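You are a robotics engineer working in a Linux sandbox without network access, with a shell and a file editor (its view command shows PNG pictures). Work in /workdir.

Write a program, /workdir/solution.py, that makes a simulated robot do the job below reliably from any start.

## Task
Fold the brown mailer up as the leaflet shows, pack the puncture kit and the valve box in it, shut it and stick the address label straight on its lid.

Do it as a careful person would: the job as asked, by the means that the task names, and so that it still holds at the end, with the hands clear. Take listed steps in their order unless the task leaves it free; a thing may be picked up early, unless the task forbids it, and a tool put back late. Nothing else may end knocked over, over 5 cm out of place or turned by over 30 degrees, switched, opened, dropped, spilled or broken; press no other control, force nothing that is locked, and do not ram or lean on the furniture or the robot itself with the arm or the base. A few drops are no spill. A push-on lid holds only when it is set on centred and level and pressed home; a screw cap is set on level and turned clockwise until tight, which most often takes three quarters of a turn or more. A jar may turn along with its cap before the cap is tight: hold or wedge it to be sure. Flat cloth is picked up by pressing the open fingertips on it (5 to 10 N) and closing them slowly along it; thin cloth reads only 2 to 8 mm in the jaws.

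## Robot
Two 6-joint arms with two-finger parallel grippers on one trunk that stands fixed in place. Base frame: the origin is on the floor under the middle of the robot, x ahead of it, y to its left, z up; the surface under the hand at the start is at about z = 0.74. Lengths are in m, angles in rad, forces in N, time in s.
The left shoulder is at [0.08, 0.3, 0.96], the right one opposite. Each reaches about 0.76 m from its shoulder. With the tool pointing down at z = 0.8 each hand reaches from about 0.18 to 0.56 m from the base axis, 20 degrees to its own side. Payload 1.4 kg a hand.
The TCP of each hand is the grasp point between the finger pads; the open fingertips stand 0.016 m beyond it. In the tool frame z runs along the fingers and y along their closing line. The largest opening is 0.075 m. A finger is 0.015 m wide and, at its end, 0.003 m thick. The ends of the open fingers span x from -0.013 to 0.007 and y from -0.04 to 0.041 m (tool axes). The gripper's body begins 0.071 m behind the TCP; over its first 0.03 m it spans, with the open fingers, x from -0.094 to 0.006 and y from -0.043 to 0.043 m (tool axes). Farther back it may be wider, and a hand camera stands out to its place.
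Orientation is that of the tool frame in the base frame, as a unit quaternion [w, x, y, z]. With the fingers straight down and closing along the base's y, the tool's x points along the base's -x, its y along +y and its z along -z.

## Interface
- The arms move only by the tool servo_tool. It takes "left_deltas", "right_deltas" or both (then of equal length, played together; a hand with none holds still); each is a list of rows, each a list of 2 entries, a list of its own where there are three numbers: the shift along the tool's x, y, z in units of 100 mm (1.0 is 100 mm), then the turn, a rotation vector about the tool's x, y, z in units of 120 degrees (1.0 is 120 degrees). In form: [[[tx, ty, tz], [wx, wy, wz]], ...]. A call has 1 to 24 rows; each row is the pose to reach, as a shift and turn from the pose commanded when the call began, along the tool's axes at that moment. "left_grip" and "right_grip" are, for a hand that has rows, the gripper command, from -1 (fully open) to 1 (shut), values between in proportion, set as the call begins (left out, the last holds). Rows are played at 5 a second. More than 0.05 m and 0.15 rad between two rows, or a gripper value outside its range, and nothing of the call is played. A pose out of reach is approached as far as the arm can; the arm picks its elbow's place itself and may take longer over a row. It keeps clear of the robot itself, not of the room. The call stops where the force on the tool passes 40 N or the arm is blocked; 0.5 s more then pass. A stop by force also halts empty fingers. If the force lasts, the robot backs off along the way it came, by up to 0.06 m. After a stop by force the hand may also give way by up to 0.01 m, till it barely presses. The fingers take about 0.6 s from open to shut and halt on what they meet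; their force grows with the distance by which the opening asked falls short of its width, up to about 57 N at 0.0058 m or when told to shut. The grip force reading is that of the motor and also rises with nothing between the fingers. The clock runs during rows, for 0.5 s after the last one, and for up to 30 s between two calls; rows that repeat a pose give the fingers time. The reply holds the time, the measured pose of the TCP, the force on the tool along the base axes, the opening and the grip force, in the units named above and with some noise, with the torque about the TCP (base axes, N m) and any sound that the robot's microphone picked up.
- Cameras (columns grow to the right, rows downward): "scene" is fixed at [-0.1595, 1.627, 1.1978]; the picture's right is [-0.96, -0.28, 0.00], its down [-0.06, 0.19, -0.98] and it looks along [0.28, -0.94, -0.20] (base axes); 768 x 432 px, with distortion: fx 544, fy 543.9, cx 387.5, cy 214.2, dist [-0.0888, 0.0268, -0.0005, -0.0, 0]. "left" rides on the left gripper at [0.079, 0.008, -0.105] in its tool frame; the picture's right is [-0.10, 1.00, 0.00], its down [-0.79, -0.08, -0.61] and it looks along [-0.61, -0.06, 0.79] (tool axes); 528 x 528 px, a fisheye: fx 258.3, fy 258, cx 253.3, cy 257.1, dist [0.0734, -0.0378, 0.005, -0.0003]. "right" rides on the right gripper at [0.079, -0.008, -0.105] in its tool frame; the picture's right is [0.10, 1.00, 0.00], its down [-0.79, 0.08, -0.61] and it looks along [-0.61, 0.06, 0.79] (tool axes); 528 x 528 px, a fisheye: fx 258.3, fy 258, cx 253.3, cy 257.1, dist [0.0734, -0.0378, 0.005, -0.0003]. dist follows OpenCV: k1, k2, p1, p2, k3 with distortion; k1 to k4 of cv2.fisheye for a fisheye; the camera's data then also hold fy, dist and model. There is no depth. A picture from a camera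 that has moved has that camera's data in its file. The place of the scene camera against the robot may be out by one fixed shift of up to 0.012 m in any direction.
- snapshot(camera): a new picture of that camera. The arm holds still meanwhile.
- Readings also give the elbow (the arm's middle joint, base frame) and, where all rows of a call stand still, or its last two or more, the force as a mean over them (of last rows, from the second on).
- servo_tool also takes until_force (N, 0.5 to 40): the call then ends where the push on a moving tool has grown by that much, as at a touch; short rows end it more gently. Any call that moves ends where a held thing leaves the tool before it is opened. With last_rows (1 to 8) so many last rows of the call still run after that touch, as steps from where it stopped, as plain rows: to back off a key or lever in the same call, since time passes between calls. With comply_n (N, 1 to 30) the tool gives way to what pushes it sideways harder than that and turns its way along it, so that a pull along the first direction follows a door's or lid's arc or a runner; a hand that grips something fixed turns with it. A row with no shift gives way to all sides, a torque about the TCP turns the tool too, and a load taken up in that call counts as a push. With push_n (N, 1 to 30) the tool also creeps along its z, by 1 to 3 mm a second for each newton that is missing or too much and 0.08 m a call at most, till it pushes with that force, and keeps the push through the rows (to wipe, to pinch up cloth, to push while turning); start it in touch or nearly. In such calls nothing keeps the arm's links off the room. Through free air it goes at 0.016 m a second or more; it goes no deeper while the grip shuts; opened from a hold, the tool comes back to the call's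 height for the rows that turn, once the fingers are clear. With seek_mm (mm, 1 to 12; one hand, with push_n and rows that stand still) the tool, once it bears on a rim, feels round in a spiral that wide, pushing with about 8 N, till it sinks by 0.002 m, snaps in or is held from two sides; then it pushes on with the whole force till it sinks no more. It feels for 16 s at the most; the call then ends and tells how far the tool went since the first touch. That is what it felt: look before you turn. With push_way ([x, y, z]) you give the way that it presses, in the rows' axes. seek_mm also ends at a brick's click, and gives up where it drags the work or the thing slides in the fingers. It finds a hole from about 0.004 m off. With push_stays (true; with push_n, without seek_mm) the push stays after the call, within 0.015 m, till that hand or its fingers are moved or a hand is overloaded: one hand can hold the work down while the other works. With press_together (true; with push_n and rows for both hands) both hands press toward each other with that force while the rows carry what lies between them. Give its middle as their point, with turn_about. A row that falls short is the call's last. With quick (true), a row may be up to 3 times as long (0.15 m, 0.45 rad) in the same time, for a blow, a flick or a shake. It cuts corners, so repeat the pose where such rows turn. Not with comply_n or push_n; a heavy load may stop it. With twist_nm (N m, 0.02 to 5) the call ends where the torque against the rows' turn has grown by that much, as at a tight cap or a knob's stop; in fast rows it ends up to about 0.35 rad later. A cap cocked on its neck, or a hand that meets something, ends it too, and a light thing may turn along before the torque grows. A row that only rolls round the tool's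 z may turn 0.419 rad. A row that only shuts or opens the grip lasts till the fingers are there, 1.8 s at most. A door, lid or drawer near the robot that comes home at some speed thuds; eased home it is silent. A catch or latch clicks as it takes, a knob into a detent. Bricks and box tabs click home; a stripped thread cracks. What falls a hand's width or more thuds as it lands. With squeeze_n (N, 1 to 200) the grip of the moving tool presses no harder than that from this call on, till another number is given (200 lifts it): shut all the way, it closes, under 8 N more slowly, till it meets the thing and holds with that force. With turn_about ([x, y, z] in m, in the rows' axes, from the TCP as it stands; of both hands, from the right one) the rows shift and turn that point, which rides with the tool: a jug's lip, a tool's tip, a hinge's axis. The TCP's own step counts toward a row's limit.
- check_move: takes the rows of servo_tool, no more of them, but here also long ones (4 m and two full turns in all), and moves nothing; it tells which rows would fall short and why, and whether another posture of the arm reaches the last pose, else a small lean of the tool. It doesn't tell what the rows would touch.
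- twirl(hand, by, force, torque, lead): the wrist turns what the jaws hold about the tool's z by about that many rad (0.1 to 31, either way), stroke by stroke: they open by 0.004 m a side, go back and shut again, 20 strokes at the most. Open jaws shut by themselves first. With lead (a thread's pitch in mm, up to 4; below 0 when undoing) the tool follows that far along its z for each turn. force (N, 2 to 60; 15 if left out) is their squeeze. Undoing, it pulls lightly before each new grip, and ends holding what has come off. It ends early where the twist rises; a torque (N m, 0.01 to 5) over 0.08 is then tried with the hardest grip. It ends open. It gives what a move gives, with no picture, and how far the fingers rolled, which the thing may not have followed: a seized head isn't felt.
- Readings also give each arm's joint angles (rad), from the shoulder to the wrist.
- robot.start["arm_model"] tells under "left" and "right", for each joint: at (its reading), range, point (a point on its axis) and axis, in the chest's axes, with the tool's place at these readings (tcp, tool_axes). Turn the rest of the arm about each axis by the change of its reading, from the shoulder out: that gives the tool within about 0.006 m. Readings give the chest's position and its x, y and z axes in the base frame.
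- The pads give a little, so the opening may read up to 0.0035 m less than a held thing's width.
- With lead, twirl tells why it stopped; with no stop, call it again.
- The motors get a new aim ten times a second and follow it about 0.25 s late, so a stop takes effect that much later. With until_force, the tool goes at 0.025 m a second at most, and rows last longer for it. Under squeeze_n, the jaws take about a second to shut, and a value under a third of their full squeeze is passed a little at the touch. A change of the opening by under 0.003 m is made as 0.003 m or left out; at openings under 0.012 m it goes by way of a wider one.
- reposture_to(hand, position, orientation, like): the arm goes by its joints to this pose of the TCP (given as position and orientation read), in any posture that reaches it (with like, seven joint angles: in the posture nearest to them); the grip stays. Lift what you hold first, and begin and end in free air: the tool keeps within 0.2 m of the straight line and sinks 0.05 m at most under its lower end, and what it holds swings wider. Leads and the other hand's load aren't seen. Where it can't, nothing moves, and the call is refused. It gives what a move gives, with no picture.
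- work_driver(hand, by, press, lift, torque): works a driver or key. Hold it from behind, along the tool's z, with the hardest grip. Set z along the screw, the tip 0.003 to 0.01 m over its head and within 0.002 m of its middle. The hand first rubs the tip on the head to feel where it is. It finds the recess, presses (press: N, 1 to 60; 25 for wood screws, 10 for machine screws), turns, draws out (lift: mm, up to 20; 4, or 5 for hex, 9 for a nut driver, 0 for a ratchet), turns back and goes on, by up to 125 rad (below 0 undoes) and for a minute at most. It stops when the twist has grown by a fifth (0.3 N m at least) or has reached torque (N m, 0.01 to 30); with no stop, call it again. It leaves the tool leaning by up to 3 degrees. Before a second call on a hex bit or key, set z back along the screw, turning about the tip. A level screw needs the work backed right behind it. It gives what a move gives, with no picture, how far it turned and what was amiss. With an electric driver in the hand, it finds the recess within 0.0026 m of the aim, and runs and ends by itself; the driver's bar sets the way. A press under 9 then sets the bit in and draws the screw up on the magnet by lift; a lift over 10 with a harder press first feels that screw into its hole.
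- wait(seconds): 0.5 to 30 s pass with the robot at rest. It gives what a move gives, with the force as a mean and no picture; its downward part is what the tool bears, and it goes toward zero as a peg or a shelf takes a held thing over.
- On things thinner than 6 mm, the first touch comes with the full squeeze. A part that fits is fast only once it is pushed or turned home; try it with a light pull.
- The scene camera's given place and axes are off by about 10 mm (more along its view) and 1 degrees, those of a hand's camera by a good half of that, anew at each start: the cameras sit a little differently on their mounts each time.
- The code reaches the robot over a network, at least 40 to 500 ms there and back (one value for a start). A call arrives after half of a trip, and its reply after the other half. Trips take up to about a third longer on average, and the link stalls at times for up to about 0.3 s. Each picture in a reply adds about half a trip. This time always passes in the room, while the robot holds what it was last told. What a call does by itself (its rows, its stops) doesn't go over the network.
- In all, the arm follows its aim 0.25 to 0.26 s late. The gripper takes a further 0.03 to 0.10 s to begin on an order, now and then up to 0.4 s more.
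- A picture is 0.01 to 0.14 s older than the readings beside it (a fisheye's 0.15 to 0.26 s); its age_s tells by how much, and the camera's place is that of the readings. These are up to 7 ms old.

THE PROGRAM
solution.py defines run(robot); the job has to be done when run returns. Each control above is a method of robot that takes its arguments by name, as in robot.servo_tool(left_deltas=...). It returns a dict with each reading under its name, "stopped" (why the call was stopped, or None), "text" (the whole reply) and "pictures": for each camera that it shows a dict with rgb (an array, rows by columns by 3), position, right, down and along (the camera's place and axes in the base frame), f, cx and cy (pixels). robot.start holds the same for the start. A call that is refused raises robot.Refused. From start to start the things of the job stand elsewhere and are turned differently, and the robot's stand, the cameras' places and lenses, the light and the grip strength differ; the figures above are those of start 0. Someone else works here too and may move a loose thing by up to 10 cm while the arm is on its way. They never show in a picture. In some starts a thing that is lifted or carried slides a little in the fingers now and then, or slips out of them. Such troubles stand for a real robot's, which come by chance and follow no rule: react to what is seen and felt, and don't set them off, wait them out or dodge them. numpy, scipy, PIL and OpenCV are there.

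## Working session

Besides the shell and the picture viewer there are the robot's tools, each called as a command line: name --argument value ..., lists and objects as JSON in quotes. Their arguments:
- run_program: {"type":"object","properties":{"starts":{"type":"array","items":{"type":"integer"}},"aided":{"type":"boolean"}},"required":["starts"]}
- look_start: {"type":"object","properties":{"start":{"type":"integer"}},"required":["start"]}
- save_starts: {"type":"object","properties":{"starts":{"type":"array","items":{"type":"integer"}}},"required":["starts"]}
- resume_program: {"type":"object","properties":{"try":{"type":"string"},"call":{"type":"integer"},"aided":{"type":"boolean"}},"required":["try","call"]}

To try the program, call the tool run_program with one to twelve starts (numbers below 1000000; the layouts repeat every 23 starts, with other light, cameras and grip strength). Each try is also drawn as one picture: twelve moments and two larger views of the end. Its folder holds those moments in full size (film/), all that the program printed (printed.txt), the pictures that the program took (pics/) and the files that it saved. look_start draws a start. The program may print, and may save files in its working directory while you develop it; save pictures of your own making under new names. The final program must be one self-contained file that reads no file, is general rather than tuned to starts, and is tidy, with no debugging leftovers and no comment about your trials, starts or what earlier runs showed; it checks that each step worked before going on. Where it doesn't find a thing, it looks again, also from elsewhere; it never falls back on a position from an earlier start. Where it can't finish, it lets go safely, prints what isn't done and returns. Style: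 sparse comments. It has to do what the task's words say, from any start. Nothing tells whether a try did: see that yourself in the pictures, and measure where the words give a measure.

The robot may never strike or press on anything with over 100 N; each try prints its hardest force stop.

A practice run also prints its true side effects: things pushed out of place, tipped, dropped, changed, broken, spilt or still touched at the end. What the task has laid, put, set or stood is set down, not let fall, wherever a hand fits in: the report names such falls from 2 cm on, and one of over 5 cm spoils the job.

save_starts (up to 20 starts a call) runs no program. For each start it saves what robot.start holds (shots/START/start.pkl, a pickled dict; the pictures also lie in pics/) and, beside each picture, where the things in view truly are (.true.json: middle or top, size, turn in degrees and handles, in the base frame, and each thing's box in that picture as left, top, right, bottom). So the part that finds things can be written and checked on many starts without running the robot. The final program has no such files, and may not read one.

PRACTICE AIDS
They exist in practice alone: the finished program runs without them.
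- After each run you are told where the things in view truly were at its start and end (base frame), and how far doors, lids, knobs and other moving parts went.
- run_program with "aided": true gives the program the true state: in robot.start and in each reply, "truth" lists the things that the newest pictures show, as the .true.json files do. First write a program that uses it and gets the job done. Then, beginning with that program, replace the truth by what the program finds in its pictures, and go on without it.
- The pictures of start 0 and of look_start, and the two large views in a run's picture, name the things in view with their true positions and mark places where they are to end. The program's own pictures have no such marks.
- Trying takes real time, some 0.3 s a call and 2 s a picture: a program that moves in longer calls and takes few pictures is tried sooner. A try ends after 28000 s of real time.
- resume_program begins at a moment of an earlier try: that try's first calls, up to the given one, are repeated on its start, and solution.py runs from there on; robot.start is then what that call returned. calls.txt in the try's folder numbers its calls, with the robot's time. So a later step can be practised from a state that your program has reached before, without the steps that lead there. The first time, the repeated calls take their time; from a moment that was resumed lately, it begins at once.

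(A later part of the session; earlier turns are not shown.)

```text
truly, parts that move: brown mailer tuck flap turns from 90 (shut) to 0 (open) degrees: -0 at the start, -5.1 to 131.2 on the way, 88.1 at the end; brown mailer lid turns from 90 (shut) to 0 (open) degrees: -0 at the start, -3.2 to 91.5 on the way, 91.4 at the end; brown mailer right lid wing turns from 90 (shut) to 0 (open) degrees: 0 at the start, 0 to 155.2 on the way, 92.4 at the end; brown mailer left inner wall turns from 90 (shut) to 0 (open) degrees: 0 at the start, 0 to 107.7 on the way, 90 at the end; brown mailer left lid wing turns from 90 (shut) to 0 (open) degrees: 0 at the start, 0 to 162.8 on the way, 96.5 at the end; brown mailer left wall top turns from 90 (shut) to 0 (open) degrees: 0 at the start, 0 to 99.5 on the way, 89.3 at the end; brown mailer back wall turns from 90 (shut) to 0 (open) degrees: -0 at the start, -0 to 149.1 on the way, 90.8 at the end; brown mailer left back ear turns from 90 (shut) to 0 (open) degrees: 0 at the start, -32.9 to 149.8 on the way, 89.5 at the end
FAILED KeyError('address label')

start 90: the program ran to its end; ended at 1710 s after 708 calls; force stops 0; side effects: spares label is still touched; picture: runs/099_start90/film.png
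truly, at the start (base frame, m): brown mailer middle [0.447, 0.001, 0.741], turned -80.0 degrees; puncture kit middle [0.411, 0.36, 0.748], turned -64.0 degrees; brown mailer inside top [0.451, 0.002, 0.743], turned -80.0 degrees; valve box middle [0.555, 0.275, 0.748], turned 130.0 degrees; address label middle [0.585, -0.26, 0.815], turned -58.0 degrees; brown mailer left inner wall middle [0.416, 0.17, 0.741], turned to 0.0 degrees (shut 90.0, open 0.0); brown mailer right front ear middle [0.38, -0.12, 0.741], turned to -0.0 degrees (shut 90.0, open 0.0); brown mailer left wall top middle [0.421, 0.14, 0.741], turned to 0.0 degrees (shut 90.0, open 0.0); brown mailer left outer wall middle [0.427, 0.11, 0.741], turned to 0.0 degrees (shut 90.0, open 0.0); brown mailer front wall middle [0.36, -0.015, 0.741], turned to 0.0 degrees (shut 90.0, open 0.0); brown mailer left front ear middle [0.341, 0.09, 0.741], turned to -0.0 degrees (shut 90.0, open 0.0); brown mailer right outer wall middle [0.467, -0.108, 0.741], turned to 0.0 degrees (shut 90.0, open 0.0); brown mailer left back ear middle [0.514, 0.122, 0.741], turned to 0.0 degrees (shut 90.0, open 0.0); brown mailer right wall top middle [0.473, -0.139, 0.741], turned to 0.0 degrees (shut 90.0, open 0.0); brown mailer right inner wall middle [0.478, -0.168, 0.741], turned to 0.0 degrees (shut 90.0, open 0.0); brown mailer right back ear middle [0.553, -0.089, 0.741], turned to 0.0 degrees (shut 90.0, open 0.0)
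truly, at the end (base frame, m): brown mailer inside top [0.443, 0.045, 0.743], turned -75.0 degrees; address label middle [0.596, -0.253, 0.899], turned -58.0 degrees; label feeder middle [0.607, -0.246, 0.777], turned -58.0 degrees; brown mailer right wall top middle [0.46, -0.033, 0.797], turned to 83.1 degrees (shut 90.0, open 0.0); mailer leaflet middle [0.863, -0.272, 0.873], turned -99.0 degrees; brown mailer right outer wall middle [0.461, -0.037, 0.769], turned to 89.5 degrees (shut 90.0, open 0.0); brown mailer right inner wall middle [0.459, -0.03, 0.77], turned to 96.1 degrees (shut 90.0, open 0.0); brown mailer right lid wing middle [0.457, -0.024, 0.774], turned to 93.6 degrees (shut 90.0, open 0.0); brown mailer left wall top middle [0.418, 0.121, 0.797], turned to 83.8 degrees (shut 90.0, open 0.0); brown mailer left outer wall middle [0.417, 0.124, 0.769], turned to 89.5 degrees (shut 90.0, open 0.0); brown mailer left inner wall middle [0.419, 0.118, 0.77], turned to 95.4 degrees (shut 90.0, open 0.0); brown mailer left lid wing middle [0.42, 0.112, 0.774], turned to 93.9 degrees (shut 90.0, open 0.0); brown mailer lid middle [0.44, 0.044, 0.794], turned to 91.4 degrees (shut 90.0, open 0.0); brown mailer back wall middle [0.498, 0.06, 0.769], turned to 90.8 degrees (shut 90.0, open 0.0); brown mailer tuck flap middle [0.382, 0.028, 0.768], turned to 88.1 degrees (shut 90.0, open 0.0); brown mailer front wall middle [0.379, 0.028, 0.769], turned to 89.4 degrees (shut 90.0, open 0.0)
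truly, parts that move: brown mailer left inner wall turns from 90 (shut) to 0 (open) degrees: 0 at the start, 0 to 107.3 on the way, 95.4 at the end; brown mailer right front ear turns from 90 (shut) to 0 (open) degrees: -0 at the start, -11.7 to 157.9 on the way, 89.5 at the end; brown mailer left wall top turns from 90 (shut) to 0 (open) degrees: 0 at the start, 0 to 99.5 on the way, 83.8 at the end; brown mailer left outer wall turns from 90 (shut) to 0 (open) degrees: 0 at the start, 0 to 90.5 on the way, 89.5 at the end; brown mailer front wall turns from 90 (shut) to 0 (open) degrees: 0 at the start, 0 to 140.3 on the way, 89.4 at the end; brown mailer left front ear turns from 90 (shut) to 0 (open) degrees: -0 at the start, -11.7 to 150.9 on the way, 89.5 at the end; brown mailer right outer wall turns from 90 (shut) to 0 (open) degrees: 0 at the start, 0 to 90.5 on the way, 89.5 at the end; brown mailer left back ear turns from 90 (shut) to 0 (open) degrees: 0 at the start, -68.2 to 148.2 on the way, 89.5 at the end
FAILED KeyError('address label')

start 91: the program ran to its end; ended at 2005 s after 781 calls; force stops 0; side effects: spares label is still touched; picture: runs/099_start91/film.png
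truly, at the start (base frame, m): brown mailer middle [0.524, 0.159, 0.741], turned 47.0 degrees; puncture kit middle [0.437, 0.483, 0.748], turned 143.0 degrees; brown mailer inside top [0.521, 0.162, 0.743], turned 47.0 degrees; valve box middle [0.552, 0.429, 0.748], turned -120.0 degrees; address label middle [0.387, -0.27, 0.815], turned -89.0 degrees; brown mailer left inner wall middle [0.406, 0.034, 0.741], turned to 0.0 degrees (shut 90.0, open 0.0); brown mailer left wall top middle [0.427, 0.056, 0.741], turned to 0.0 degrees (shut 90.0, open 0.0); brown mailer left back ear middle [0.387, 0.141, 0.741], turned to 0.0 degrees (shut 90.0, open 0.0); brown mailer left outer wall middle [0.448, 0.078, 0.741], turned to 0.0 degrees (shut 90.0, open 0.0); brown mailer left lid wing middle [0.331, 0.214, 0.741], turned to 0.0 degrees (shut 90.0, open 0.0); brown mailer left front ear middle [0.514, 0.021, 0.741], turned to -0.0 degrees (shut 90.0, open 0.0); label feeder middle [0.413, -0.27, 0.777], turned -89.0 degrees; brown mailer tuck flap middle [0.335, 0.338, 0.741], turned to -0.0 degrees (shut 90.0, open 0.0); brown mailer back wall middle [0.459, 0.22, 0.741], turned to -0.0 degrees (shut 90.0, open 0.0); brown mailer lid middle [0.396, 0.28, 0.741], turned to -0.0 degrees (shut 90.0, open 0.0); brown mailer front wall middle [0.589, 0.098, 0.741], turned to 0.0 degrees (shut 90.0, open 0.0)
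truly, at the end (base frame, m): brown mailer middle [0.394, 0.028, 0.741], turned -94.0 degrees; brown mailer inside top [0.398, 0.028, 0.743], turned -94.0 degrees; address label middle [0.403, -0.269, 0.893], turned -89.0 degrees; label feeder middle [0.413, -0.27, 0.777], turned -89.0 degrees; brown mailer right wall top middle [0.388, -0.052, 0.796], turned to 92.5 degrees (shut 90.0, open 0.0); brown mailer right outer wall middle [0.388, -0.055, 0.769], turned to 89.5 degrees (shut 90.0, open 0.0); brown mailer right inner wall middle [0.389, -0.048, 0.769], turned to 86.8 degrees (shut 90.0, open 0.0); brown mailer right front ear middle [0.354, -0.049, 0.768], turned to 89.5 degrees (shut 90.0, open 0.0); brown mailer right lid wing middle [0.389, -0.042, 0.774], turned to 94.7 degrees (shut 90.0, open 0.0); brown mailer left wall top middle [0.399, 0.108, 0.797], turned to 89.9 degrees (shut 90.0, open 0.0); brown mailer lid middle [0.395, 0.028, 0.794], turned to 91.4 degrees (shut 90.0, open 0.0); brown mailer left front ear middle [0.365, 0.11, 0.768], turned to 89.5 degrees (shut 90.0, open 0.0); brown mailer left outer wall middle [0.4, 0.112, 0.769], turned to 89.5 degrees (shut 90.0, open 0.0); brown mailer left inner wall middle [0.399, 0.104, 0.769], turned to 89.4 degrees (shut 90.0, open 0.0); brown mailer back wall middle [0.455, 0.024, 0.769], turned to 90.8 degrees (shut 90.0, open 0.0); brown mailer left lid wing middle [0.399, 0.097, 0.774], turned to 98.9 degrees (shut 90.0, open 0.0)
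truly, parts that move: brown mailer left inner wall turns from 90 (shut) to 0 (open) degrees: 0 at the start, -0.1 to 107.3 on the way, 89.4 at the end; brown mailer left wall top turns from 90 (shut) to 0 (open) degrees: 0 at the start, 0 to 99.4 on the way, 89.9 at the end; brown mailer left back ear turns from 90 (shut) to 0 (open) degrees: 0 at the start, -31.7 to 151.7 on the way, 89.5 at the end; brown mailer left outer wall turns from 90 (shut) to 0 (open) degrees: 0 at the start, 0 to 90.5 on the way, 89.5 at the end; brown mailer left lid wing turns from 90 (shut) to 0 (open) degrees: 0 at the start, 0 to 165.6 on the way, 98.9 at the end; brown mailer left front ear turns from 90 (shut) to 0 (open) degrees: -0 at the start, -5.4 to 155.8 on the way, 89.5 at the end; brown mailer tuck flap turns from 90 (shut) to 0 (open) degrees: -0 at the start, -4.1 to 117.2 on the way, 88.1 at the end; brown mailer back wall turns from 90 (shut) to 0 (open) degrees: -0 at the start, -0 to 148.9 on the way, 90.8 at the end
FAILED KeyError('address label')

start 97: the program ran to its end; ended at 2287 s after 875 calls; force stops 0; side effects: spares label is still touched; picture: runs/099_start97/film.png
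truly, at the start (base frame, m): brown mailer middle [0.301, 0.09, 0.741], turned -167.0 degrees; puncture kit middle [0.268, 0.28, 0.748], turned 99.0 degrees; brown mailer inside top [0.302, 0.086, 0.743], turned -167.0 degrees; valve box middle [0.468, 0.365, 0.748], turned 43.0 degrees; address label middle [0.409, -0.286, 0.815], turned -63.0 degrees; brown mailer right back ear middle [0.217, -0.019, 0.741], turned to 0.0 degrees (shut 90.0, open 0.0); brown mailer back wall middle [0.321, 0.004, 0.741], turned to -0.0 degrees (shut 90.0, open 0.0); brown mailer front wall middle [0.281, 0.177, 0.741], turned to 0.0 degrees (shut 90.0, open 0.0); brown mailer left front ear middle [0.385, 0.2, 0.741], turned to -0.0 degrees (shut 90.0, open 0.0); brown mailer right lid wing middle [0.252, -0.104, 0.741], turned to 0.0 degrees (shut 90.0, open 0.0); brown mailer lid middle [0.341, -0.081, 0.741], turned to -0.0 degrees (shut 90.0, open 0.0); brown mailer right outer wall middle [0.193, 0.065, 0.741], turned to 0.0 degrees (shut 90.0, open 0.0); brown mailer right wall top middle [0.163, 0.058, 0.741], turned to -0.0 degrees (shut 90.0, open 0.0); brown mailer left outer wall middle [0.409, 0.116, 0.741], turned to 0.0 degrees (shut 90.0, open 0.0); brown mailer right inner wall middle [0.133, 0.051, 0.741], turned to -0.0 degrees (shut 90.0, open 0.0); brown mailer right front ear middle [0.177, 0.151, 0.741], turned to -0.0 degrees (shut 90.0, open 0.0)
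truly, at the end (base frame, m): address label middle [0.424, -0.276, 0.895], turned -63.0 degrees; label feeder middle [0.432, -0.274, 0.777], turned -63.0 degrees; mailer leaflet middle [0.671, -0.291, 0.873], turned -88.0 degrees; brown mailer right wall top middle [0.399, -0.039, 0.796], turned to 92.6 degrees (shut 90.0, open 0.0); brown mailer left wall top middle [0.358, 0.116, 0.797], turned to 89.1 degrees (shut 90.0, open 0.0); brown mailer right outer wall middle [0.4, -0.042, 0.769], turned to 89.5 degrees (shut 90.0, open 0.0); brown mailer right inner wall middle [0.398, -0.035, 0.769], turned to 86.6 degrees (shut 90.0, open 0.0); brown mailer left outer wall middle [0.357, 0.119, 0.769], turned to 89.5 degrees (shut 90.0, open 0.0); brown mailer left inner wall middle [0.359, 0.112, 0.77], turned to 90.2 degrees (shut 90.0, open 0.0); brown mailer left lid wing middle [0.36, 0.106, 0.774], turned to 97.2 degrees (shut 90.0, open 0.0); brown mailer lid middle [0.379, 0.039, 0.794], turned to 91.4 degrees (shut 90.0, open 0.0); brown mailer front wall middle [0.319, 0.022, 0.769], turned to 89.4 degrees (shut 90.0, open 0.0); brown mailer tuck flap middle [0.322, 0.023, 0.768], turned to 88.0 degrees (shut 90.0, open 0.0); brown mailer back wall middle [0.437, 0.054, 0.769], turned to 90.8 degrees (shut 90.0, open 0.0)
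truly, parts that move: brown mailer right back ear turns from 90 (shut) to 0 (open) degrees: 0 at the start, -63.7 to 147.4 on the way, 89.5 at the end; brown mailer back wall turns from 90 (shut) to 0 (open) degrees: -0 at the start, -0 to 157.7 on the way, 90.8 at the end; brown mailer front wall turns from 90 (shut) to 0 (open) degrees: 0 at the start, 0 to 138.8 on the way, 89.4 at the end; brown mailer left front ear turns from 90 (shut) to 0 (open) degrees: -0 at the start, -8.7 to 157.4 on the way, 89.5 at the end; brown mailer right lid wing turns from 90 (shut) to 0 (open) degrees: 0 at the start, 0 to 157.5 on the way, 93.9 at the end; brown mailer lid turns from 90 (shut) to 0 (open) degrees: -0 at the start, -3 to 91.5 on the way, 91.4 at the end; brown mailer right outer wall turns from 90 (shut) to 0 (open) degrees: 0 at the start, 0 to 90.5 on the way, 89.5 at the end; brown mailer right wall top turns from 90 (shut) to 0 (open) degrees: -0 at the start, -0.7 to 98.3 on the way, 92.6 at the end
trying again: moved valve box
FAILED KeyError('address label')

start 102: the program ran to its end; ended at 1983 s after 820 calls; force stops 0; side effects: spares label is still touched; picture: runs/099_start102/film.png
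truly, at the start (base frame, m): brown mailer middle [0.295, -0.01, 0.741], turned -76.0 degrees; puncture kit middle [0.27, 0.328, 0.748], turned -108.0 degrees; brown mailer inside top [0.299, -0.009, 0.743], turned -76.0 degrees; valve box middle [0.441, 0.347, 0.748], turned 3.0 degrees; address label middle [0.356, -0.334, 0.815], turned -101.0 degrees; brown mailer right outer wall middle [0.321, -0.118, 0.741], turned to 0.0 degrees (shut 90.0, open 0.0); brown mailer right wall top middle [0.329, -0.148, 0.741], turned to 0.0 degrees (shut 90.0, open 0.0); brown mailer right back ear middle [0.406, -0.093, 0.741], turned to 0.0 degrees (shut 90.0, open 0.0); brown mailer left inner wall middle [0.254, 0.157, 0.741], turned to 0.0 degrees (shut 90.0, open 0.0); brown mailer right inner wall middle [0.336, -0.178, 0.741], turned to 0.0 degrees (shut 90.0, open 0.0); brown mailer right front ear middle [0.235, -0.135, 0.741], turned to -0.0 degrees (shut 90.0, open 0.0); brown mailer back wall middle [0.381, 0.011, 0.741], turned to -0.0 degrees (shut 90.0, open 0.0); brown mailer left wall top middle [0.261, 0.127, 0.741], turned to 0.0 degrees (shut 90.0, open 0.0); brown mailer left back ear middle [0.355, 0.115, 0.741], turned to 0.0 degrees (shut 90.0, open 0.0); brown mailer front wall middle [0.209, -0.032, 0.741], turned to 0.0 degrees (shut 90.0, open 0.0); brown mailer left outer wall middle [0.268, 0.097, 0.741], turned to 0.0 degrees (shut 90.0, open 0.0)
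truly, at the end (base frame, m): brown mailer middle [0.373, 0.021, 0.741], turned -98.0 degrees; brown mailer inside top [0.377, 0.021, 0.743], turned -98.0 degrees; address label middle [0.372, -0.338, 0.894], turned -101.0 degrees; label feeder middle [0.382, -0.34, 0.777], turned -101.0 degrees; brown mailer right wall top middle [0.362, -0.058, 0.796], turned to 92.6 degrees (shut 90.0, open 0.0); brown mailer right outer wall middle [0.361, -0.061, 0.769], turned to 89.5 degrees (shut 90.0, open 0.0); brown mailer left wall top middle [0.384, 0.101, 0.797], turned to 89.7 degrees (shut 90.0, open 0.0); brown mailer right inner wall middle [0.362, -0.054, 0.769], turned to 86.7 degrees (shut 90.0, open 0.0); brown mailer right lid wing middle [0.363, -0.049, 0.774], turned to 92.9 degrees (shut 90.0, open 0.0); brown mailer left outer wall middle [0.385, 0.104, 0.769], turned to 89.5 degrees (shut 90.0, open 0.0); brown mailer left inner wall middle [0.384, 0.097, 0.77], turned to 89.5 degrees (shut 90.0, open 0.0); brown mailer left lid wing middle [0.383, 0.091, 0.774], turned to 95.7 degrees (shut 90.0, open 0.0); brown mailer left back ear middle [0.418, 0.096, 0.767], turned to 89.5 degrees (shut 90.0, open 0.0); brown mailer front wall middle [0.312, 0.03, 0.769], turned to 89.4 degrees (shut 90.0, open 0.0); brown mailer lid middle [0.374, 0.021, 0.794], turned to 91.4 degrees (shut 90.0, open 0.0); brown mailer back wall middle [0.434, 0.013, 0.769], turned to 90.8 degrees (shut 90.0, open 0.0)
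truly, parts that move: brown mailer right outer wall turns from 90 (shut) to 0 (open) degrees: 0 at the start, 0 to 90.5 on the way, 89.5 at the end; brown mailer right wall top turns from 90 (shut) to 0 (open) degrees: 0 at the start, -0.5 to 99.1 on the way, 92.6 at the end; brown mailer right back ear turns from 90 (shut) to 0 (open) degrees: 0 at the start, -69.8 to 152.2 on the way, 89.5 at the end; brown mailer left inner wall turns from 90 (shut) to 0 (open) degrees: 0 at the start, 0 to 105.6 on the way, 89.5 at the end; brown mailer right inner wall turns from 90 (shut) to 0 (open) degrees: 0 at the start, -0.3 to 109.8 on the way, 86.7 at the end; brown mailer right front ear turns from 90 (shut) to 0 (open) degrees: -0 at the start, -6.7 to 153.6 on the way, 89.5 at the end; brown mailer back wall turns from 90 (shut) to 0 (open) degrees: -0 at the start, -0 to 159.6 on the way, 90.8 at the end; brown mailer left wall top turns from 90 (shut) to 0 (open) degrees: 0 at the start, 0 to 98.3 on the way, 89.7 at the end
FAILED KeyError('address label')

start 103: the program ran to its end; ended at 2322 s after 954 calls; force stops 0; side effects: spares label is still touched; picture: runs/099_start103/film.png
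truly, at the start (base frame, m): brown mailer middle [0.424, 0.072, 0.741], turned -54.0 degrees; puncture kit middle [0.521, 0.362, 0.748], turned -148.0 degrees; brown mailer inside top [0.427, 0.074, 0.743], turned -54.0 degrees; valve box middle [0.385, 0.418, 0.748], turned -23.0 degrees; address label middle [0.335, -0.277, 0.815], turned -100.0 degrees; brown mailer front wall middle [0.352, 0.02, 0.741], turned to 0.0 degrees (shut 90.0, open 0.0); brown mailer left inner wall middle [0.323, 0.211, 0.741], turned to 0.0 degrees (shut 90.0, open 0.0); brown mailer left wall top middle [0.34, 0.187, 0.741], turned to 0.0 degrees (shut 90.0, open 0.0); brown mailer right front ear middle [0.416, -0.066, 0.741], turned to -0.0 degrees (shut 90.0, open 0.0); brown mailer left front ear middle [0.29, 0.107, 0.741], turned to -0.0 degrees (shut 90.0, open 0.0); brown mailer left outer wall middle [0.359, 0.162, 0.741], turned to 0.0 degrees (shut 90.0, open 0.0); brown mailer left back ear middle [0.432, 0.21, 0.741], turned to 0.0 degrees (shut 90.0, open 0.0); brown mailer right outer wall middle [0.489, -0.018, 0.741], turned to 0.0 degrees (shut 90.0, open 0.0); label feeder middle [0.361, -0.282, 0.777], turned -100.0 degrees; brown mailer right wall top middle [0.507, -0.043, 0.741], turned to 0.0 degrees (shut 90.0, open 0.0); brown mailer left lid wing middle [0.514, 0.251, 0.741], turned to 0.0 degrees (shut 90.0, open 0.0)
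truly, at the end (base frame, m): brown mailer middle [0.397, 0.024, 0.741], turned -119.0 degrees; brown mailer inside top [0.4, 0.022, 0.743], turned -119.0 degrees; address label middle [0.347, -0.279, 0.893], turned -100.0 degrees; label feeder middle [0.361, -0.282, 0.777], turned -100.0 degrees; brown mailer right wall top middle [0.358, -0.046, 0.796], turned to 92.6 degrees (shut 90.0, open 0.0); brown mailer right outer wall middle [0.356, -0.049, 0.769], turned to 89.5 degrees (shut 90.0, open 0.0); brown mailer right inner wall middle [0.359, -0.043, 0.769], turned to 86.6 degrees (shut 90.0, open 0.0); brown mailer right lid wing middle [0.362, -0.038, 0.774], turned to 94.8 degrees (shut 90.0, open 0.0); brown mailer right front ear middle [0.327, -0.03, 0.768], turned to 89.5 degrees (shut 90.0, open 0.0); brown mailer left front ear middle [0.406, 0.11, 0.768], turned to 89.5 degrees (shut 90.0, open 0.0); brown mailer lid middle [0.397, 0.023, 0.794], turned to 91.4 degrees (shut 90.0, open 0.0); brown mailer left wall top middle [0.436, 0.094, 0.797], turned to 82.2 degrees (shut 90.0, open 0.0); brown mailer back wall middle [0.45, -0.006, 0.769], turned to 90.8 degrees (shut 90.0, open 0.0); brown mailer left outer wall middle [0.437, 0.096, 0.769], turned to 89.5 degrees (shut 90.0, open 0.0); brown mailer front wall middle [0.343, 0.054, 0.769], turned to 89.4 degrees (shut 90.0, open 0.0); brown mailer left inner wall middle [0.434, 0.09, 0.77], turned to 96.9 degrees (shut 90.0, open 0.0)
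truly, parts that move: brown mailer front wall turns from 90 (shut) to 0 (open) degrees: 0 at the start, 0 to 139.8 on the way, 89.4 at the end; brown mailer left inner wall turns from 90 (shut) to 0 (open) degrees: 0 at the start, 0 to 107.5 on the way, 96.9 at the end; brown mailer left wall top turns from 90 (shut) to 0 (open) degrees: 0 at the start, 0 to 99.3 on the way, 82.2 at the end; brown mailer right front ear turns from 90 (shut) to 0 (open) degrees: -0 at the start, -10.8 to 151.1 on the way, 89.5 at the end; brown mailer left front ear turns from 90 (shut) to 0 (open) degrees: -0 at the start, -10.8 to 150.7 on the way, 89.5 at the end; brown mailer left outer wall turns from 90 (shut) to 0 (open) degrees: 0 at the start, 0 to 90.5 on the way, 89.5 at the end; brown mailer left back ear turns from 90 (shut) to 0 (open) degrees: 0 at the start, -55.7 to 149.4 on the way, 89.5 at the end; brown mailer right outer wall turns from 90 (shut) to 0 (open) degrees: 0 at the start, 0 to 90.5 on the way, 89.5 at the end
trying again: moved valve box
trying again: moved valve box
trying again: missing valve box
FAILED KeyError('address label')

start 105: the program ran to its end; ended at 1871 s after 754 calls; force stops 0; side effects: spares box left roll is still touched; picture: runs/099_start105/film.png
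truly, at the start (base frame, m): brown mailer middle [0.39, -0.017, 0.741], turned -42.0 degrees; puncture kit middle [0.247, 0.293, 0.748], turned 168.0 degrees; brown mailer inside top [0.393, -0.014, 0.743], turned -42.0 degrees; valve box middle [0.396, 0.38, 0.748], turned 95.0 degrees; address label middle [0.316, -0.325, 0.815], turned -114.0 degrees; brown mailer front wall middle [0.331, -0.083, 0.741], turned to 0.0 degrees (shut 90.0, open 0.0); brown mailer left back ear middle [0.368, 0.12, 0.741], turned to 0.0 degrees (shut 90.0, open 0.0); brown mailer left lid wing middle [0.44, 0.177, 0.741], turned to 0.0 degrees (shut 90.0, open 0.0); brown mailer right front ear middle [0.412, -0.154, 0.741], turned to -0.0 degrees (shut 90.0, open 0.0); brown mailer left front ear middle [0.252, -0.012, 0.741], turned to -0.0 degrees (shut 90.0, open 0.0); brown mailer left inner wall middle [0.261, 0.097, 0.741], turned to 0.0 degrees (shut 90.0, open 0.0); brown mailer left wall top middle [0.284, 0.077, 0.741], turned to 0.0 degrees (shut 90.0, open 0.0); brown mailer left outer wall middle [0.307, 0.057, 0.741], turned to 0.0 degrees (shut 90.0, open 0.0); brown mailer right outer wall middle [0.473, -0.091, 0.741], turned to 0.0 degrees (shut 90.0, open 0.0); brown mailer right wall top middle [0.496, -0.111, 0.741], turned to 0.0 degrees (shut 90.0, open 0.0); brown mailer back wall middle [0.449, 0.05, 0.741], turned to -0.0 degrees (shut 90.0, open 0.0)
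truly, at the end (base frame, m): brown mailer middle [0.394, 0.023, 0.741], turned -120.0 degrees; puncture kit middle [0.379, -0.001, 0.751], turned 150.0 degrees; brown mailer inside top [0.398, 0.021, 0.743], turned -120.0 degrees; valve box middle [0.413, 0.051, 0.751], turned -30.0 degrees; address label middle [0.316, -0.325, 0.815], turned -114.0 degrees; brown mailer left wall top middle [0.434, 0.091, 0.797], turned to 82.4 degrees (shut 90.0, open 0.0); brown mailer left front ear middle [0.405, 0.109, 0.768], turned to 90.0 degrees (shut 90.0, open 0.0); brown mailer tuck flap middle [0.431, 0.001, 0.931], turned to 51.1 degrees (shut 90.0, open 0.0); brown mailer left outer wall middle [0.436, 0.095, 0.769], turned to 90.5 degrees (shut 90.0, open 0.0); brown mailer left inner wall middle [0.432, 0.088, 0.77], turned to 96.8 degrees (shut 90.0, open 0.0); brown mailer left lid wing middle [0.465, 0.062, 0.858], turned to 95.4 degrees (shut 90.0, open 0.0); brown mailer front wall middle [0.341, 0.054, 0.769], turned to 89.9 degrees (shut 90.0, open 0.0); brown mailer lid middle [0.447, -0.008, 0.856], turned to 0.9 degrees (shut 90.0, open 0.0); brown mailer right lid wing middle [0.394, -0.06, 0.858], turned to 91.2 degrees (shut 90.0, open 0.0); brown mailer back wall middle [0.448, -0.008, 0.769], turned to 89.5 degrees (shut 90.0, open 0.0); brown mailer right wall top middle [0.354, -0.047, 0.796], turned to 92.6 degrees (shut 90.0, open 0.0)
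truly, parts that move: brown mailer front wall turns from 90 (shut) to 0 (open) degrees: 0 at the start, 0 to 138.8 on the way, 89.9 at the end; brown mailer left back ear turns from 90 (shut) to 0 (open) degrees: 0 at the start, -39.2 to 151 on the way, 90 at the end; brown mailer left lid wing turns from 90 (shut) to 0 (open) degrees: 0 at the start, 0 to 161.4 on the way, 95.4 at the end; brown mailer right front ear turns from 90 (shut) to 0 (open) degrees: -0 at the start, -8.6 to 157.7 on the way, 89.5 at the end; brown mailer left front ear turns from 90 (shut) to 0 (open) degrees: -0 at the start, -8.6 to 152.9 on the way, 90 at the end; brown mailer left inner wall turns from 90 (shut) to 0 (open) degrees: 0 at the start, 0 to 107.4 on the way, 96.8 at the end; brown mailer left wall top turns from 90 (shut) to 0 (open) degrees: 0 at the start, 0 to 98.7 on the way, 82.4 at the end; brown mailer left outer wall turns from 90 (shut) to 0 (open) degrees: 0 at the start, 0 to 90.5 on the way, 90.5 at the end
trying again: moved puncture kit
trying again: missing valve box
trying again: snag out of reach
trying again: snag out of reach
trying again: snag out of reach
trying again: snag out of reach
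trying again: snag out of reach
FAILED GiveUp("the arms can't get on (out of reach)")

start 106: the program ran to its end; ended at 2176 s after 818 calls; force stops 0; side effects: spares label is still touched; picture: runs/099_start106/film.png
truly, at the start (base frame, m): brown mailer middle [0.361, 0.111, 0.741], turned -132.0 degrees; puncture kit middle [0.262, 0.457, 0.748], turned -169.0 degrees; brown mailer inside top [0.364, 0.109, 0.743], turned -132.0 degrees; valve box middle [0.319, 0.336, 0.748], turned 156.0 degrees; address label middle [0.37, -0.273, 0.815], turned -68.0 degrees; brown mailer right wall top middle [0.267, 0.005, 0.741], turned to 0.0 degrees (shut 90.0, open 0.0); brown mailer right outer wall middle [0.287, 0.029, 0.741], turned to 0.0 degrees (shut 90.0, open 0.0); brown mailer right inner wall middle [0.246, -0.017, 0.741], turned to 0.0 degrees (shut 90.0, open 0.0); brown mailer right back ear middle [0.355, -0.027, 0.741], turned to 0.0 degrees (shut 90.0, open 0.0); brown mailer right front ear middle [0.224, 0.09, 0.741], turned to -0.0 degrees (shut 90.0, open 0.0); brown mailer back wall middle [0.428, 0.052, 0.741], turned to -0.0 degrees (shut 90.0, open 0.0); brown mailer front wall middle [0.295, 0.17, 0.741], turned to 0.0 degrees (shut 90.0, open 0.0); brown mailer right lid wing middle [0.433, -0.076, 0.741], turned to 0.0 degrees (shut 90.0, open 0.0); brown mailer left front ear middle [0.367, 0.25, 0.741], turned to -0.0 degrees (shut 90.0, open 0.0); brown mailer lid middle [0.493, -0.006, 0.741], turned to -0.0 degrees (shut 90.0, open 0.0); brown mailer left outer wall middle [0.435, 0.194, 0.741], turned to 0.0 degrees (shut 90.0, open 0.0)
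truly, at the end (base frame, m): brown mailer middle [0.381, 0.038, 0.741], turned -82.0 degrees; brown mailer inside top [0.385, 0.039, 0.743], turned -82.0 degrees; address label middle [0.377, -0.269, 0.893], turned -68.0 degrees; label feeder middle [0.394, -0.263, 0.777], turned -68.0 degrees; brown mailer right wall top middle [0.392, -0.041, 0.796], turned to 92.5 degrees (shut 90.0, open 0.0); brown mailer right outer wall middle [0.392, -0.044, 0.769], turned to 89.5 degrees (shut 90.0, open 0.0); brown mailer right inner wall middle [0.391, -0.037, 0.769], turned to 86.7 degrees (shut 90.0, open 0.0); brown mailer right lid wing middle [0.39, -0.032, 0.774], turned to 93.4 degrees (shut 90.0, open 0.0); brown mailer left wall top middle [0.37, 0.118, 0.797], turned to 85.9 degrees (shut 90.0, open 0.0); brown mailer left outer wall middle [0.37, 0.121, 0.769], turned to 89.5 degrees (shut 90.0, open 0.0); brown mailer left inner wall middle [0.371, 0.114, 0.77], turned to 93.3 degrees (shut 90.0, open 0.0); brown mailer left lid wing middle [0.372, 0.106, 0.774], turned to 99.9 degrees (shut 90.0, open 0.0); mailer leaflet middle [0.691, -0.268, 0.873], turned -91.0 degrees; brown mailer lid middle [0.382, 0.039, 0.794], turned to 91.4 degrees (shut 90.0, open 0.0); brown mailer front wall middle [0.32, 0.03, 0.769], turned to 89.4 degrees (shut 90.0, open 0.0); brown mailer back wall middle [0.441, 0.047, 0.769], turned to 90.8 degrees (shut 90.0, open 0.0)
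truly, parts that move: brown mailer right wall top turns from 90 (shut) to 0 (open) degrees: 0 at the start, 0 to 98.9 on the way, 92.5 at the end; brown mailer right outer wall turns from 90 (shut) to 0 (open) degrees: 0 at the start, 0 to 90.5 on the way, 89.5 at the end; brown mailer right inner wall turns from 90 (shut) to 0 (open) degrees: 0 at the start, 0 to 110 on the way, 86.7 at the end; brown mailer right back ear turns from 90 (shut) to 0 (open) degrees: 0 at the start, -72.7 to 154.4 on the way, 89.5 at the end; brown mailer right front ear turns from 90 (shut) to 0 (open) degrees: -0 at the start, -8.2 to 152.9 on the way, 89.5 at the end; brown mailer back wall turns from 90 (shut) to 0 (open) degrees: -0 at the start, -0 to 160.5 on the way, 90.8 at the end; brown mailer front wall turns from 90 (shut) to 0 (open) degrees: 0 at the start, 0 to 138.6 on the way, 89.4 at the end; brown mailer right lid wing turns from 90 (shut) to 0 (open) degrees: 0 at the start, 0 to 156.8 on the way, 93.4 at the end
FAILED KeyError('address label')

start 109: the program ran to its end; ended at 2349 s after 858 calls; force stops 0; side effects: spares label is still touched; picture: runs/099_start109/film.png
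truly, at the start (base frame, m): brown mailer middle [0.365, 0.132, 0.741], turned 158.0 degrees; puncture kit middle [0.24, 0.413, 0.748], turned -143.0 degrees; brown mailer inside top [0.364, 0.129, 0.743], turned 158.0 degrees; valve box middle [0.381, 0.346, 0.748], turned 74.0 degrees; address label middle [0.271, -0.234, 0.815], turned -117.0 degrees; brown mailer lid middle [0.3, -0.032, 0.741], turned to -0.0 degrees (shut 90.0, open 0.0); brown mailer right lid wing middle [0.214, 0.001, 0.741], turned to 0.0 degrees (shut 90.0, open 0.0); brown mailer back wall middle [0.332, 0.05, 0.741], turned to -0.0 degrees (shut 90.0, open 0.0); brown mailer right back ear middle [0.233, 0.09, 0.741], turned to 0.0 degrees (shut 90.0, open 0.0); brown mailer tuck flap middle [0.269, -0.109, 0.741], turned to -0.0 degrees (shut 90.0, open 0.0); brown mailer left lid wing middle [0.385, -0.067, 0.741], turned to 0.0 degrees (shut 90.0, open 0.0); brown mailer right front ear middle [0.298, 0.253, 0.741], turned to -0.0 degrees (shut 90.0, open 0.0); brown mailer left back ear middle [0.433, 0.011, 0.741], turned to 0.0 degrees (shut 90.0, open 0.0); brown mailer right wall top middle [0.234, 0.185, 0.741], turned to 0.0 degrees (shut 90.0, open 0.0); brown mailer right outer wall middle [0.262, 0.173, 0.741], turned to 0.0 degrees (shut 90.0, open 0.0); brown mailer right inner wall middle [0.205, 0.196, 0.741], turned to 0.0 degrees (shut 90.0, open 0.0)
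truly, at the end (base frame, m): brown mailer middle [0.428, 0.04, 0.741], turned -60.0 degrees; address label middle [0.279, -0.239, 0.894], turned -117.0 degrees; label feeder middle [0.294, -0.246, 0.777], turned -117.0 degrees; brown mailer front wall middle [0.375, 0.009, 0.769], turned to 89.4 degrees (shut 90.0, open 0.0); brown mailer left wall top middle [0.388, 0.11, 0.797], turned to 88.7 degrees (shut 90.0, open 0.0); brown mailer right wall top middle [0.469, -0.029, 0.796], turned to 92.6 degrees (shut 90.0, open 0.0); brown mailer left outer wall middle [0.386, 0.112, 0.769], turned to 89.5 degrees (shut 90.0, open 0.0); brown mailer right outer wall middle [0.47, -0.032, 0.769], turned to 89.5 degrees (shut 90.0, open 0.0); brown mailer right inner wall middle [0.467, -0.026, 0.769], turned to 86.7 degrees (shut 90.0, open 0.0); brown mailer left lid wing middle [0.393, 0.101, 0.774], turned to 95.5 degrees (shut 90.0, open 0.0); brown mailer lid middle [0.429, 0.041, 0.794], turned to 91.3 degrees (shut 90.0, open 0.0); mailer leaflet middle [0.633, -0.268, 0.873], turned -107.0 degrees; brown mailer back wall middle [0.481, 0.071, 0.769], turned to 90.7 degrees (shut 90.0, open 0.0)
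truly, parts that move: brown mailer lid turns from 90 (shut) to 0 (open) degrees: -0 at the start, -2.6 to 91.5 on the way, 91.3 at the end; brown mailer right lid wing turns from 90 (shut) to 0 (open) degrees: 0 at the start, -0.5 to 155.7 on the way, 92.7 at the end; brown mailer back wall turns from 90 (shut) to 0 (open) degrees: -0 at the start, -0 to 148.4 on the way, 90.7 at the end; brown mailer right back ear turns from 90 (shut) to 0 (open) degrees: 0 at the start, -29.4 to 156.2 on the way, 89.5 at the end; brown mailer tuck flap turns from 90 (shut) to 0 (open) degrees: -0 at the start, -4.7 to 133.1 on the way, 88.2 at the end; brown mailer left lid wing turns from 90 (shut) to 0 (open) degrees: 0 at the start, 0 to 162.1 on the way, 95.5 at the end; brown mailer right front ear turns from 90 (shut) to 0 (open) degrees: -0 at the start, -4.8 to 155.7 on the way, 89.5 at the end; brown mailer left back ear turns from 90 (shut) to 0 (open) degrees: 0 at the start, -29.4 to 148.5 on the way, 89.5 at the end
trying again: moved puncture kit
FAILED KeyError('address label')

start 110: the program ran to its end; ended at 2233 s after 916 calls; force stops 0; side effects: spares label is still touched; picture: runs/099_start110/film.png
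truly, at the start (base frame, m): brown mailer middle [0.366, 0.102, 0.741], turned 163.0 degrees; puncture kit middle [0.329, 0.413, 0.748], turned 132.0 degrees; brown mailer inside top [0.365, 0.098, 0.743], turned 163.0 degrees; valve box middle [0.477, 0.404, 0.748], turned -118.0 degrees; address label middle [0.432, -0.251, 0.815], turned -115.0 degrees; brown mailer right lid wing middle [0.226, -0.042, 0.741], turned to 0.0 degrees (shut 90.0, open 0.0); brown mailer lid middle [0.315, -0.067, 0.741], turned to -0.0 degrees (shut 90.0, open 0.0); brown mailer back wall middle [0.34, 0.016, 0.741], turned to -0.0 degrees (shut 90.0, open 0.0); brown mailer right back ear middle [0.238, 0.049, 0.741], turned to 0.0 degrees (shut 90.0, open 0.0); brown mailer tuck flap middle [0.291, -0.147, 0.741], turned to -0.0 degrees (shut 90.0, open 0.0); brown mailer right front ear middle [0.289, 0.217, 0.741], turned to -0.0 degrees (shut 90.0, open 0.0); brown mailer left lid wing middle [0.403, -0.096, 0.741], turned to 0.0 degrees (shut 90.0, open 0.0); brown mailer front wall middle [0.392, 0.186, 0.741], turned to 0.0 degrees (shut 90.0, open 0.0); brown mailer right outer wall middle [0.26, 0.134, 0.741], turned to 0.0 degrees (shut 90.0, open 0.0); brown mailer left back ear middle [0.443, -0.013, 0.741], turned to 0.0 degrees (shut 90.0, open 0.0); brown mailer right wall top middle [0.23, 0.143, 0.741], turned to 0.0 degrees (shut 90.0, open 0.0)
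truly, at the end (base frame, m): brown mailer inside top [0.378, 0.024, 0.743], turned -97.0 degrees; address label middle [0.445, -0.258, 0.893], turned -115.0 degrees; label feeder middle [0.456, -0.262, 0.777], turned -115.0 degrees; brown mailer right wall top middle [0.365, -0.056, 0.796], turned to 92.6 degrees (shut 90.0, open 0.0); brown mailer right outer wall middle [0.364, -0.059, 0.769], turned to 89.5 degrees (shut 90.0, open 0.0); brown mailer right inner wall middle [0.365, -0.052, 0.769], turned to 86.7 degrees (shut 90.0, open 0.0); brown mailer right lid wing middle [0.366, -0.046, 0.774], turned to 94.0 degrees (shut 90.0, open 0.0); mailer leaflet middle [0.714, -0.294, 0.873], turned -101.0 degrees; brown mailer lid middle [0.375, 0.024, 0.794], turned to 91.4 degrees (shut 90.0, open 0.0); brown mailer back wall middle [0.435, 0.017, 0.769], turned to 90.8 degrees (shut 90.0, open 0.0); brown mailer left wall top middle [0.384, 0.104, 0.797], turned to 84.3 degrees (shut 90.0, open 0.0); brown mailer left outer wall middle [0.384, 0.107, 0.769], turned to 89.5 degrees (shut 90.0, open 0.0); brown mailer left inner wall middle [0.384, 0.1, 0.77], turned to 94.9 degrees (shut 90.0, open 0.0); brown mailer left lid wing middle [0.383, 0.095, 0.774], turned to 92.8 degrees (shut 90.0, open 0.0); brown mailer tuck flap middle [0.316, 0.031, 0.768], turned to 88.1 degrees (shut 90.0, open 0.0); brown mailer front wall middle [0.313, 0.032, 0.769], turned to 89.4 degrees (shut 90.0, open 0.0)
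truly, parts that move: brown mailer right lid wing turns from 90 (shut) to 0 (open) degrees: 0 at the start, 0 to 157.9 on the way, 94 at the end; brown mailer lid turns from 90 (shut) to 0 (open) degrees: -0 at the start, -2.1 to 91.5 on the way, 91.4 at the end; brown mailer back wall turns from 90 (shut) to 0 (open) degrees: -0 at the start, -0 to 151.9 on the way, 90.8 at the end; brown mailer right back ear turns from 90 (shut) to 0 (open) degrees: 0 at the start, -43.7 to 154.1 on the way, 89.5 at the end; brown mailer tuck flap turns from 90 (shut) to 0 (open) degrees: -0 at the start, -2.7 to 130.7 on the way, 88.1 at the end; brown mailer right front ear turns from 90 (shut) to 0 (open) degrees: -0 at the start, -11 to 155.1 on the way, 89.5 at the end; brown mailer left lid wing turns from 90 (shut) to 0 (open) degrees: 0 at the start, 0 to 155.9 on the way, 92.8 at the end; brown mailer front wall turns from 90 (shut) to 0 (open) degrees: 0 at the start, 0 to 139.9 on the way, 89.4 at the end
trying again: moved valve box
FAILED KeyError('address label')
```

```bash
cd /workdir && cp tmp/final_093.py solution.py && sed -i '/peek(); job.eyes.view(arm); log(TRUTH\["address label"\])  # DEV/d' dev/p5_steps.py && grep -n "TRUTH\[" dev/p[1-9]*.py; n=$(grep -n "^MARK" runs/099_start105/log.txt | tail -1 | cut -d: -f1); tail -n +$n runs/099_start105/log.txt | cut -c1-420
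```

```text
MARK m25 722
PLAN Crease tuck 23.3 right [(-20, 256), 1, -30] seat [-81. -35.  58.] (90, 0, -30)
   route [0, 1] cost 0.38 tight [ 65.4 115.3] 
723 r [376.   77.2 229. ] e [-1.8  1.5 -1. ] F [-2.  1.  0.] g 40.3/0  
   route [0, 1] cost 0.36 tight [115.    6.5] 
724 l [-81.8 -32.9  69.1] e [-0.8  2.1  1.1] F [-0. -2.  1.] g 0.0/40  
725 l [-81.1 -34.4  68.1] e [-0.1  0.6  0.1] F [ 1. -2.  0.] g 0.0/39  
726 snap left 
  fit 1.00 [190] off [0. 0.] 0.0 {}
727 l [-81.3 -33.6  67.9] e [-0.3  1.4 -0.1] F [-1.  3.  1.] g 0.0/40  
728 l [-77.1 -34.3  59.6] e [3.9 0.7 1.6] F [-2.  1. 16.] g 0.0/40 w[ 0.4 -1.6 -0.3] 
   route [0, 16, 1] cost 0.50 tight [115.2  18.4] 
729 r [-19.   65.  236.7] e [ 1.  -0.   0.7] F [ 4. -2. -2.] g 36.3/0  
730 snap right 
  fit 0.92 [224] off [0. 0.] 0.0 {}
731 r [-20.1  65.5 234.3] e [-0.1  0.5 -1.7] F [-3.  1.  1.] g 36.3/0  
732 r [-20.3  64.1 195.5] e [-0.3 -0.2 -0.5] F [-3.  2.  1.] g 36.3/0  
733 r [-20.2  64.3 193.5] e [-0.2 -0.  -2.5] F [-2.  1.  1.] g 2.2/30  
734 r [-19.8  56.2 193.8] e [ 0.2 -3.2 -1.3] F [-3. -1.  3.] g 2.2/30 w[-1.5 -0.1 -0.2] 
735 r [-20.1  52.5 192.2] e [-0.1 -2.5 -0.2] F [-1.  0.  2.] g 2.2/29 w[-1.7  0.4 -0. ] 
736 r [-20.   52.3 187.9] e [-0.   0.7 -0.2] F [ 2. -1.  3.] g 2.2/29  
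737 r [-19.9  51.3 182.6] e [ 0.1  1.5 -0. ] F [ 1. -2.  4.] g 2.2/29  
738 r [-20.7  51.6 176.3] e [-0.7  1.8 -0.3] F [ 2. -1.  2.] g 2.2/29  
740 r [-20.3  52.8 183. ] e [-0.3  3.   0.4] F [ 2. -1.  2.] g 2.2/29  
741 r [-19.7  49.1 187.8] e [ 0.3  1.6 -0.2] F [ 1. -0.  0.] g 2.2/29  
742 r [-20.7  48.5 187.3] e [-0.7  1.  -0.7] F [-1. -0. -2.] g 40.3/0  
743 r [-20.7  15.8 208.5] e [-0.7  0.4 -3.3] F [ 1.  1. -1.] g 40.3/0  
   route [0, 10, 1] cost 0.63 tight [ 14.2 115.3] 
744 r [-20.9  15.7 208.9] e [-395.3  -62.   -21.1] F [ 1.  0. -1.] g 40.3/0 w[62.7 -2.2 69. ] 
   !! None ['right hand out of reach, approached as far as the arm can: row 1 (row 1: the arm would meet the other arm; short by 0.005 m and 0.0 rad)']
SNAG Snag out of reach
745 r [-20.9  15.5 209.1] e [-0.1 -0.1  0.2] F [ 0.  1. -2.] g 40.3/0  
   route [0, 10, 1] cost 0.63 tight [ 12.1 115.3] 
746 r [-20.9  15.4 209.3] e [-395.3  -62.2  -20.7] F [ 0.  1. -2.] g 40.3/0 w[62.7 -2.2 69.1] 
   !! None ['right hand out of reach, approached as far as the arm can: row 1 (row 1: the arm would meet the other arm; short by 0.012 m and 0.017 rad)']
SNAG Snag out of reach
747 r [-21.   15.4 209.5] e [-0.1 -0.   0.2] F [ 0.  1. -1.] g 40.3/0  
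   route [0, 10, 1] cost 0.63 tight [ 12.5 115.3] 
748 r [-21.3  15.3 209.8] e [-395.7  -62.4  -20.2] F [-0.  0. -1.] g 40.3/0 w[62.8 -2.2 69. ] 
   !! None ['right hand out of reach, approached as far as the arm can: row 1 (row 1: the arm would meet the other arm; short by 0.012 m and 0.017 rad)']
SNAG Snag out of reach
749 r [-21.4  15.4 209.9] e [-0.1  0.1  0.1] F [-1. -0. -1.] g 40.3/0  
   route [0, 10, 1] cost 0.63 tight [ 12.9 115.3] 
750 r [-21.5  15.2 210.1] e [-395.9  -62.4  -19.9] F [ 0.  0. -2.] g 40.3/0 w[62.8 -2.1 69. ] 
   !! None ['right hand out of reach, approached as far as the arm can: row 1 (row 1: the arm would meet the other arm; short by 0.013 m and 0.017 rad)']
SNAG Snag out of reach
751 r [-21.6  15.2 210.3] e [-0.1 -0.   0.2] F [-0. -0. -2.] g 40.3/0  
   route [0, 10, 1] cost 0.63 tight [ 13.1 115.3] 
752 r [-21.5  15.4 210.3] e [-396.   -62.2  -19.7] F [-0.  0. -1.] g 40.3/0 w[62.8 -2.1 69. ] 
   !! None ['right hand out of reach, approached as far as the arm can: row 1 (row 1: the arm would meet the other arm; short by 0.013 m and 0.017 rad)']
SNAG Snag out of reach
753 r [-21.7  15.4 210.5] e [-0.2 -0.   0.2] F [ 0.  1. -1.] g 40.3/0  
   route [0, 10, 1] cost 0.63 tight [ 13.  115.3] 
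754 r [-21.8  15.3 210.7] e [-396.2  -62.3  -19.3] F [-0.  1. -1.] g 40.3/0 w[62.9 -2.1 68.9] 
   !! None ['right hand out of reach, approached as far as the arm can: row 1 (row 1: the arm would meet the other arm; short by 0.012 m and 0.017 rad)']
Traceback (most recent call last):
  File "solution.py", line 3042, in main
    if J.n > 70 or not J.advance(): break
                       ~~~~~~~~~^^
  File "solution.py", line 2969, in advance
    self.persist(partial(self.take_stock, before), snag)
    ~~~~~~~~~~~~^^^^^^^^^^^^^^^^^^^^^^^^^^^^^^^^^^^^^^^^
  File "solution.py", line 2952, in persist
    raise GiveUp(f"the arms can't get on ({snag})")
<run_path>.GiveUp: the arms can't get on (out of reach)
```

```bash
cd /workdir && sed -n '/^class Body/,$p' dev/p1_arm.py; cat dev/final_main.py
```

```text
class Body:
    """Both arms, moved in true fingertip poses."""

    def __init__(self, robot):
        self.robot = robot
        self.left, self.right = self.arms = [Arm(name, robot.start) for name in HANDS]
        self.reply, self.clicks, self.busy = robot.start, 0, []

    def take(self, reply):
        for arm in self.arms:
            arm.read(reply)
        self.reply = self.hear(reply)

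    def hear(self, reply):
        self.clicks += reply.get("text", "").count("click")
        return reply

    def play(self, paths, speed=0.12, grips=None, rest=1, **options):
        """paths: arm -> waypoints (tip, R[, push]); a push is the wrench that the fingertip is to exert."""
        arms = self.busy = list(paths)
        tracks = [[(*arm.aim, arm.push)] + [(w[0], w[1], w[2] if len(w) > 2 else SLACK) for w in paths[arm]]
                  for arm in arms]
        commands = {arm: arm.commands([r[:2] for r in rows], [r[2] for r in rows])
                    for arm, rows in zip(arms, resample(tracks, speed, rest))}
        for arm, grip in (grips or {}).items():
            arm.grip = float(np.clip(grip, -1, 1))
        return self.send(commands, **options)

    def send(self, commands, again=3, **options):
        count = len(next(iter(commands.values())))
        for part in np.array_split(np.arange(count), -(-count // 24)):
            call = dict(options)
            for arm, poses in commands.items():
                call[arm.name + "_deltas"] = arm.rows([poses[k] for k in part])
                call[arm.name + "_grip"] = arm.grip
                arm.command = poses[part[-1]]
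            try:
                self.take(self.robot.servo_tool(**call))
                stopped = self.reply["stopped"] or "out of reach" * ("out of reach" in self.reply["text"])
            except self.robot.Refused as refusal:
                stopped = f"refused: {refusal}"
            trace(self, list(commands))  # DEV
            row = re.search(r"row (\d+).*left the tool", stopped)
            if row and again and all(arm.cargo is None for arm in self.arms):
                return self.send(self.rejoin(commands, part[min(int(row[1]), len(part)) - 1]), again - 1, **options)
            if stopped:
                for arm in self.arms if self.reply["stopped"] else commands:
                    arm.lose_command()
                    arm.relax()
                raise Snag(stopped)

    def rejoin(self, commands, row):
        """A stop has reset both arms' commands: the rows that lead back to them and go on from the given one."""
        rest = [commands[arm][row:] if arm in commands else [arm.command] for arm in self.arms]
        for arm in self.arms:
            arm.lose_command()
        back = resample([[(*arm.command, SLACK), (*rows[0], SLACK)] for arm, rows in zip(self.arms, rest)], 0.06, 0)
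        count = max(map(len, rest))
        return {arm: [row[:2] for row in lead] + (rows * count)[:count] for arm, lead, rows in zip(self.arms, back, rest)}

    def resync(self, arm):
        """In free air: make the robot's commanded pose the one that is reckoned with here."""
        tip, R = arm.command = forward(arm.side, arm.q)
        with suppress(self.robot.Refused):
            self.take(self.robot.reposture_to(hand=arm.name, position=list(tip - R @ TIP), like=self.reply[arm.name + "_joint angles"],
                                              orientation=list(np.roll(Rotation.from_matrix(R).as_quat(), 1))))
        arm.aim, arm.bias, arm.adrift = arm.pose, np.zeros(6), False

    def settle(self, *arms, within=2.5 * MM, tries=2):
        """In free air: nudge each joint on through its friction till the fingertip is at its aim."""
        for _ in range(tries):
            commands = {}
            for arm in arms:
                if norm(arm.tip - arm.aim[0]) < within:
                    continue
                miss = arm.miss()
                moving = np.abs(miss) > 0.0012
                onward = moving & (np.sign(miss) == np.sign(arm.lead))
                arm.bias = np.clip(arm.bias + np.where(onward, 0.8, 0.4 * moving) * miss, -0.012, 0.012)
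                arm.lead = np.where(moving, np.sign(miss), arm.lead)
                commands[arm] = arm.commands([arm.aim], [arm.push]) * 2
            if not commands:
                break
            self.send(commands)

    def rebase(self, arm, cal):
        """A new calibration; the aim is renamed so that the arm stays put."""
        q = arm.joints_for(*arm.aim)
        arm.cal = cal
        arm.aim = forward(arm.side, q + arm.slack(q, 0))


def run(robot):
    job = Job(robot)
    try:
        job.persist(job.survey)
        job.persist(job.calibrate)
        for _ in range(70):
            if not job.advance():
                break
    except Exception as reason:
        print("giving up:", repr(reason))
    with suppress(GiveUp):
        job.persist(job.let_go)
    for part in job.undone():
        print("not done:", part)
```

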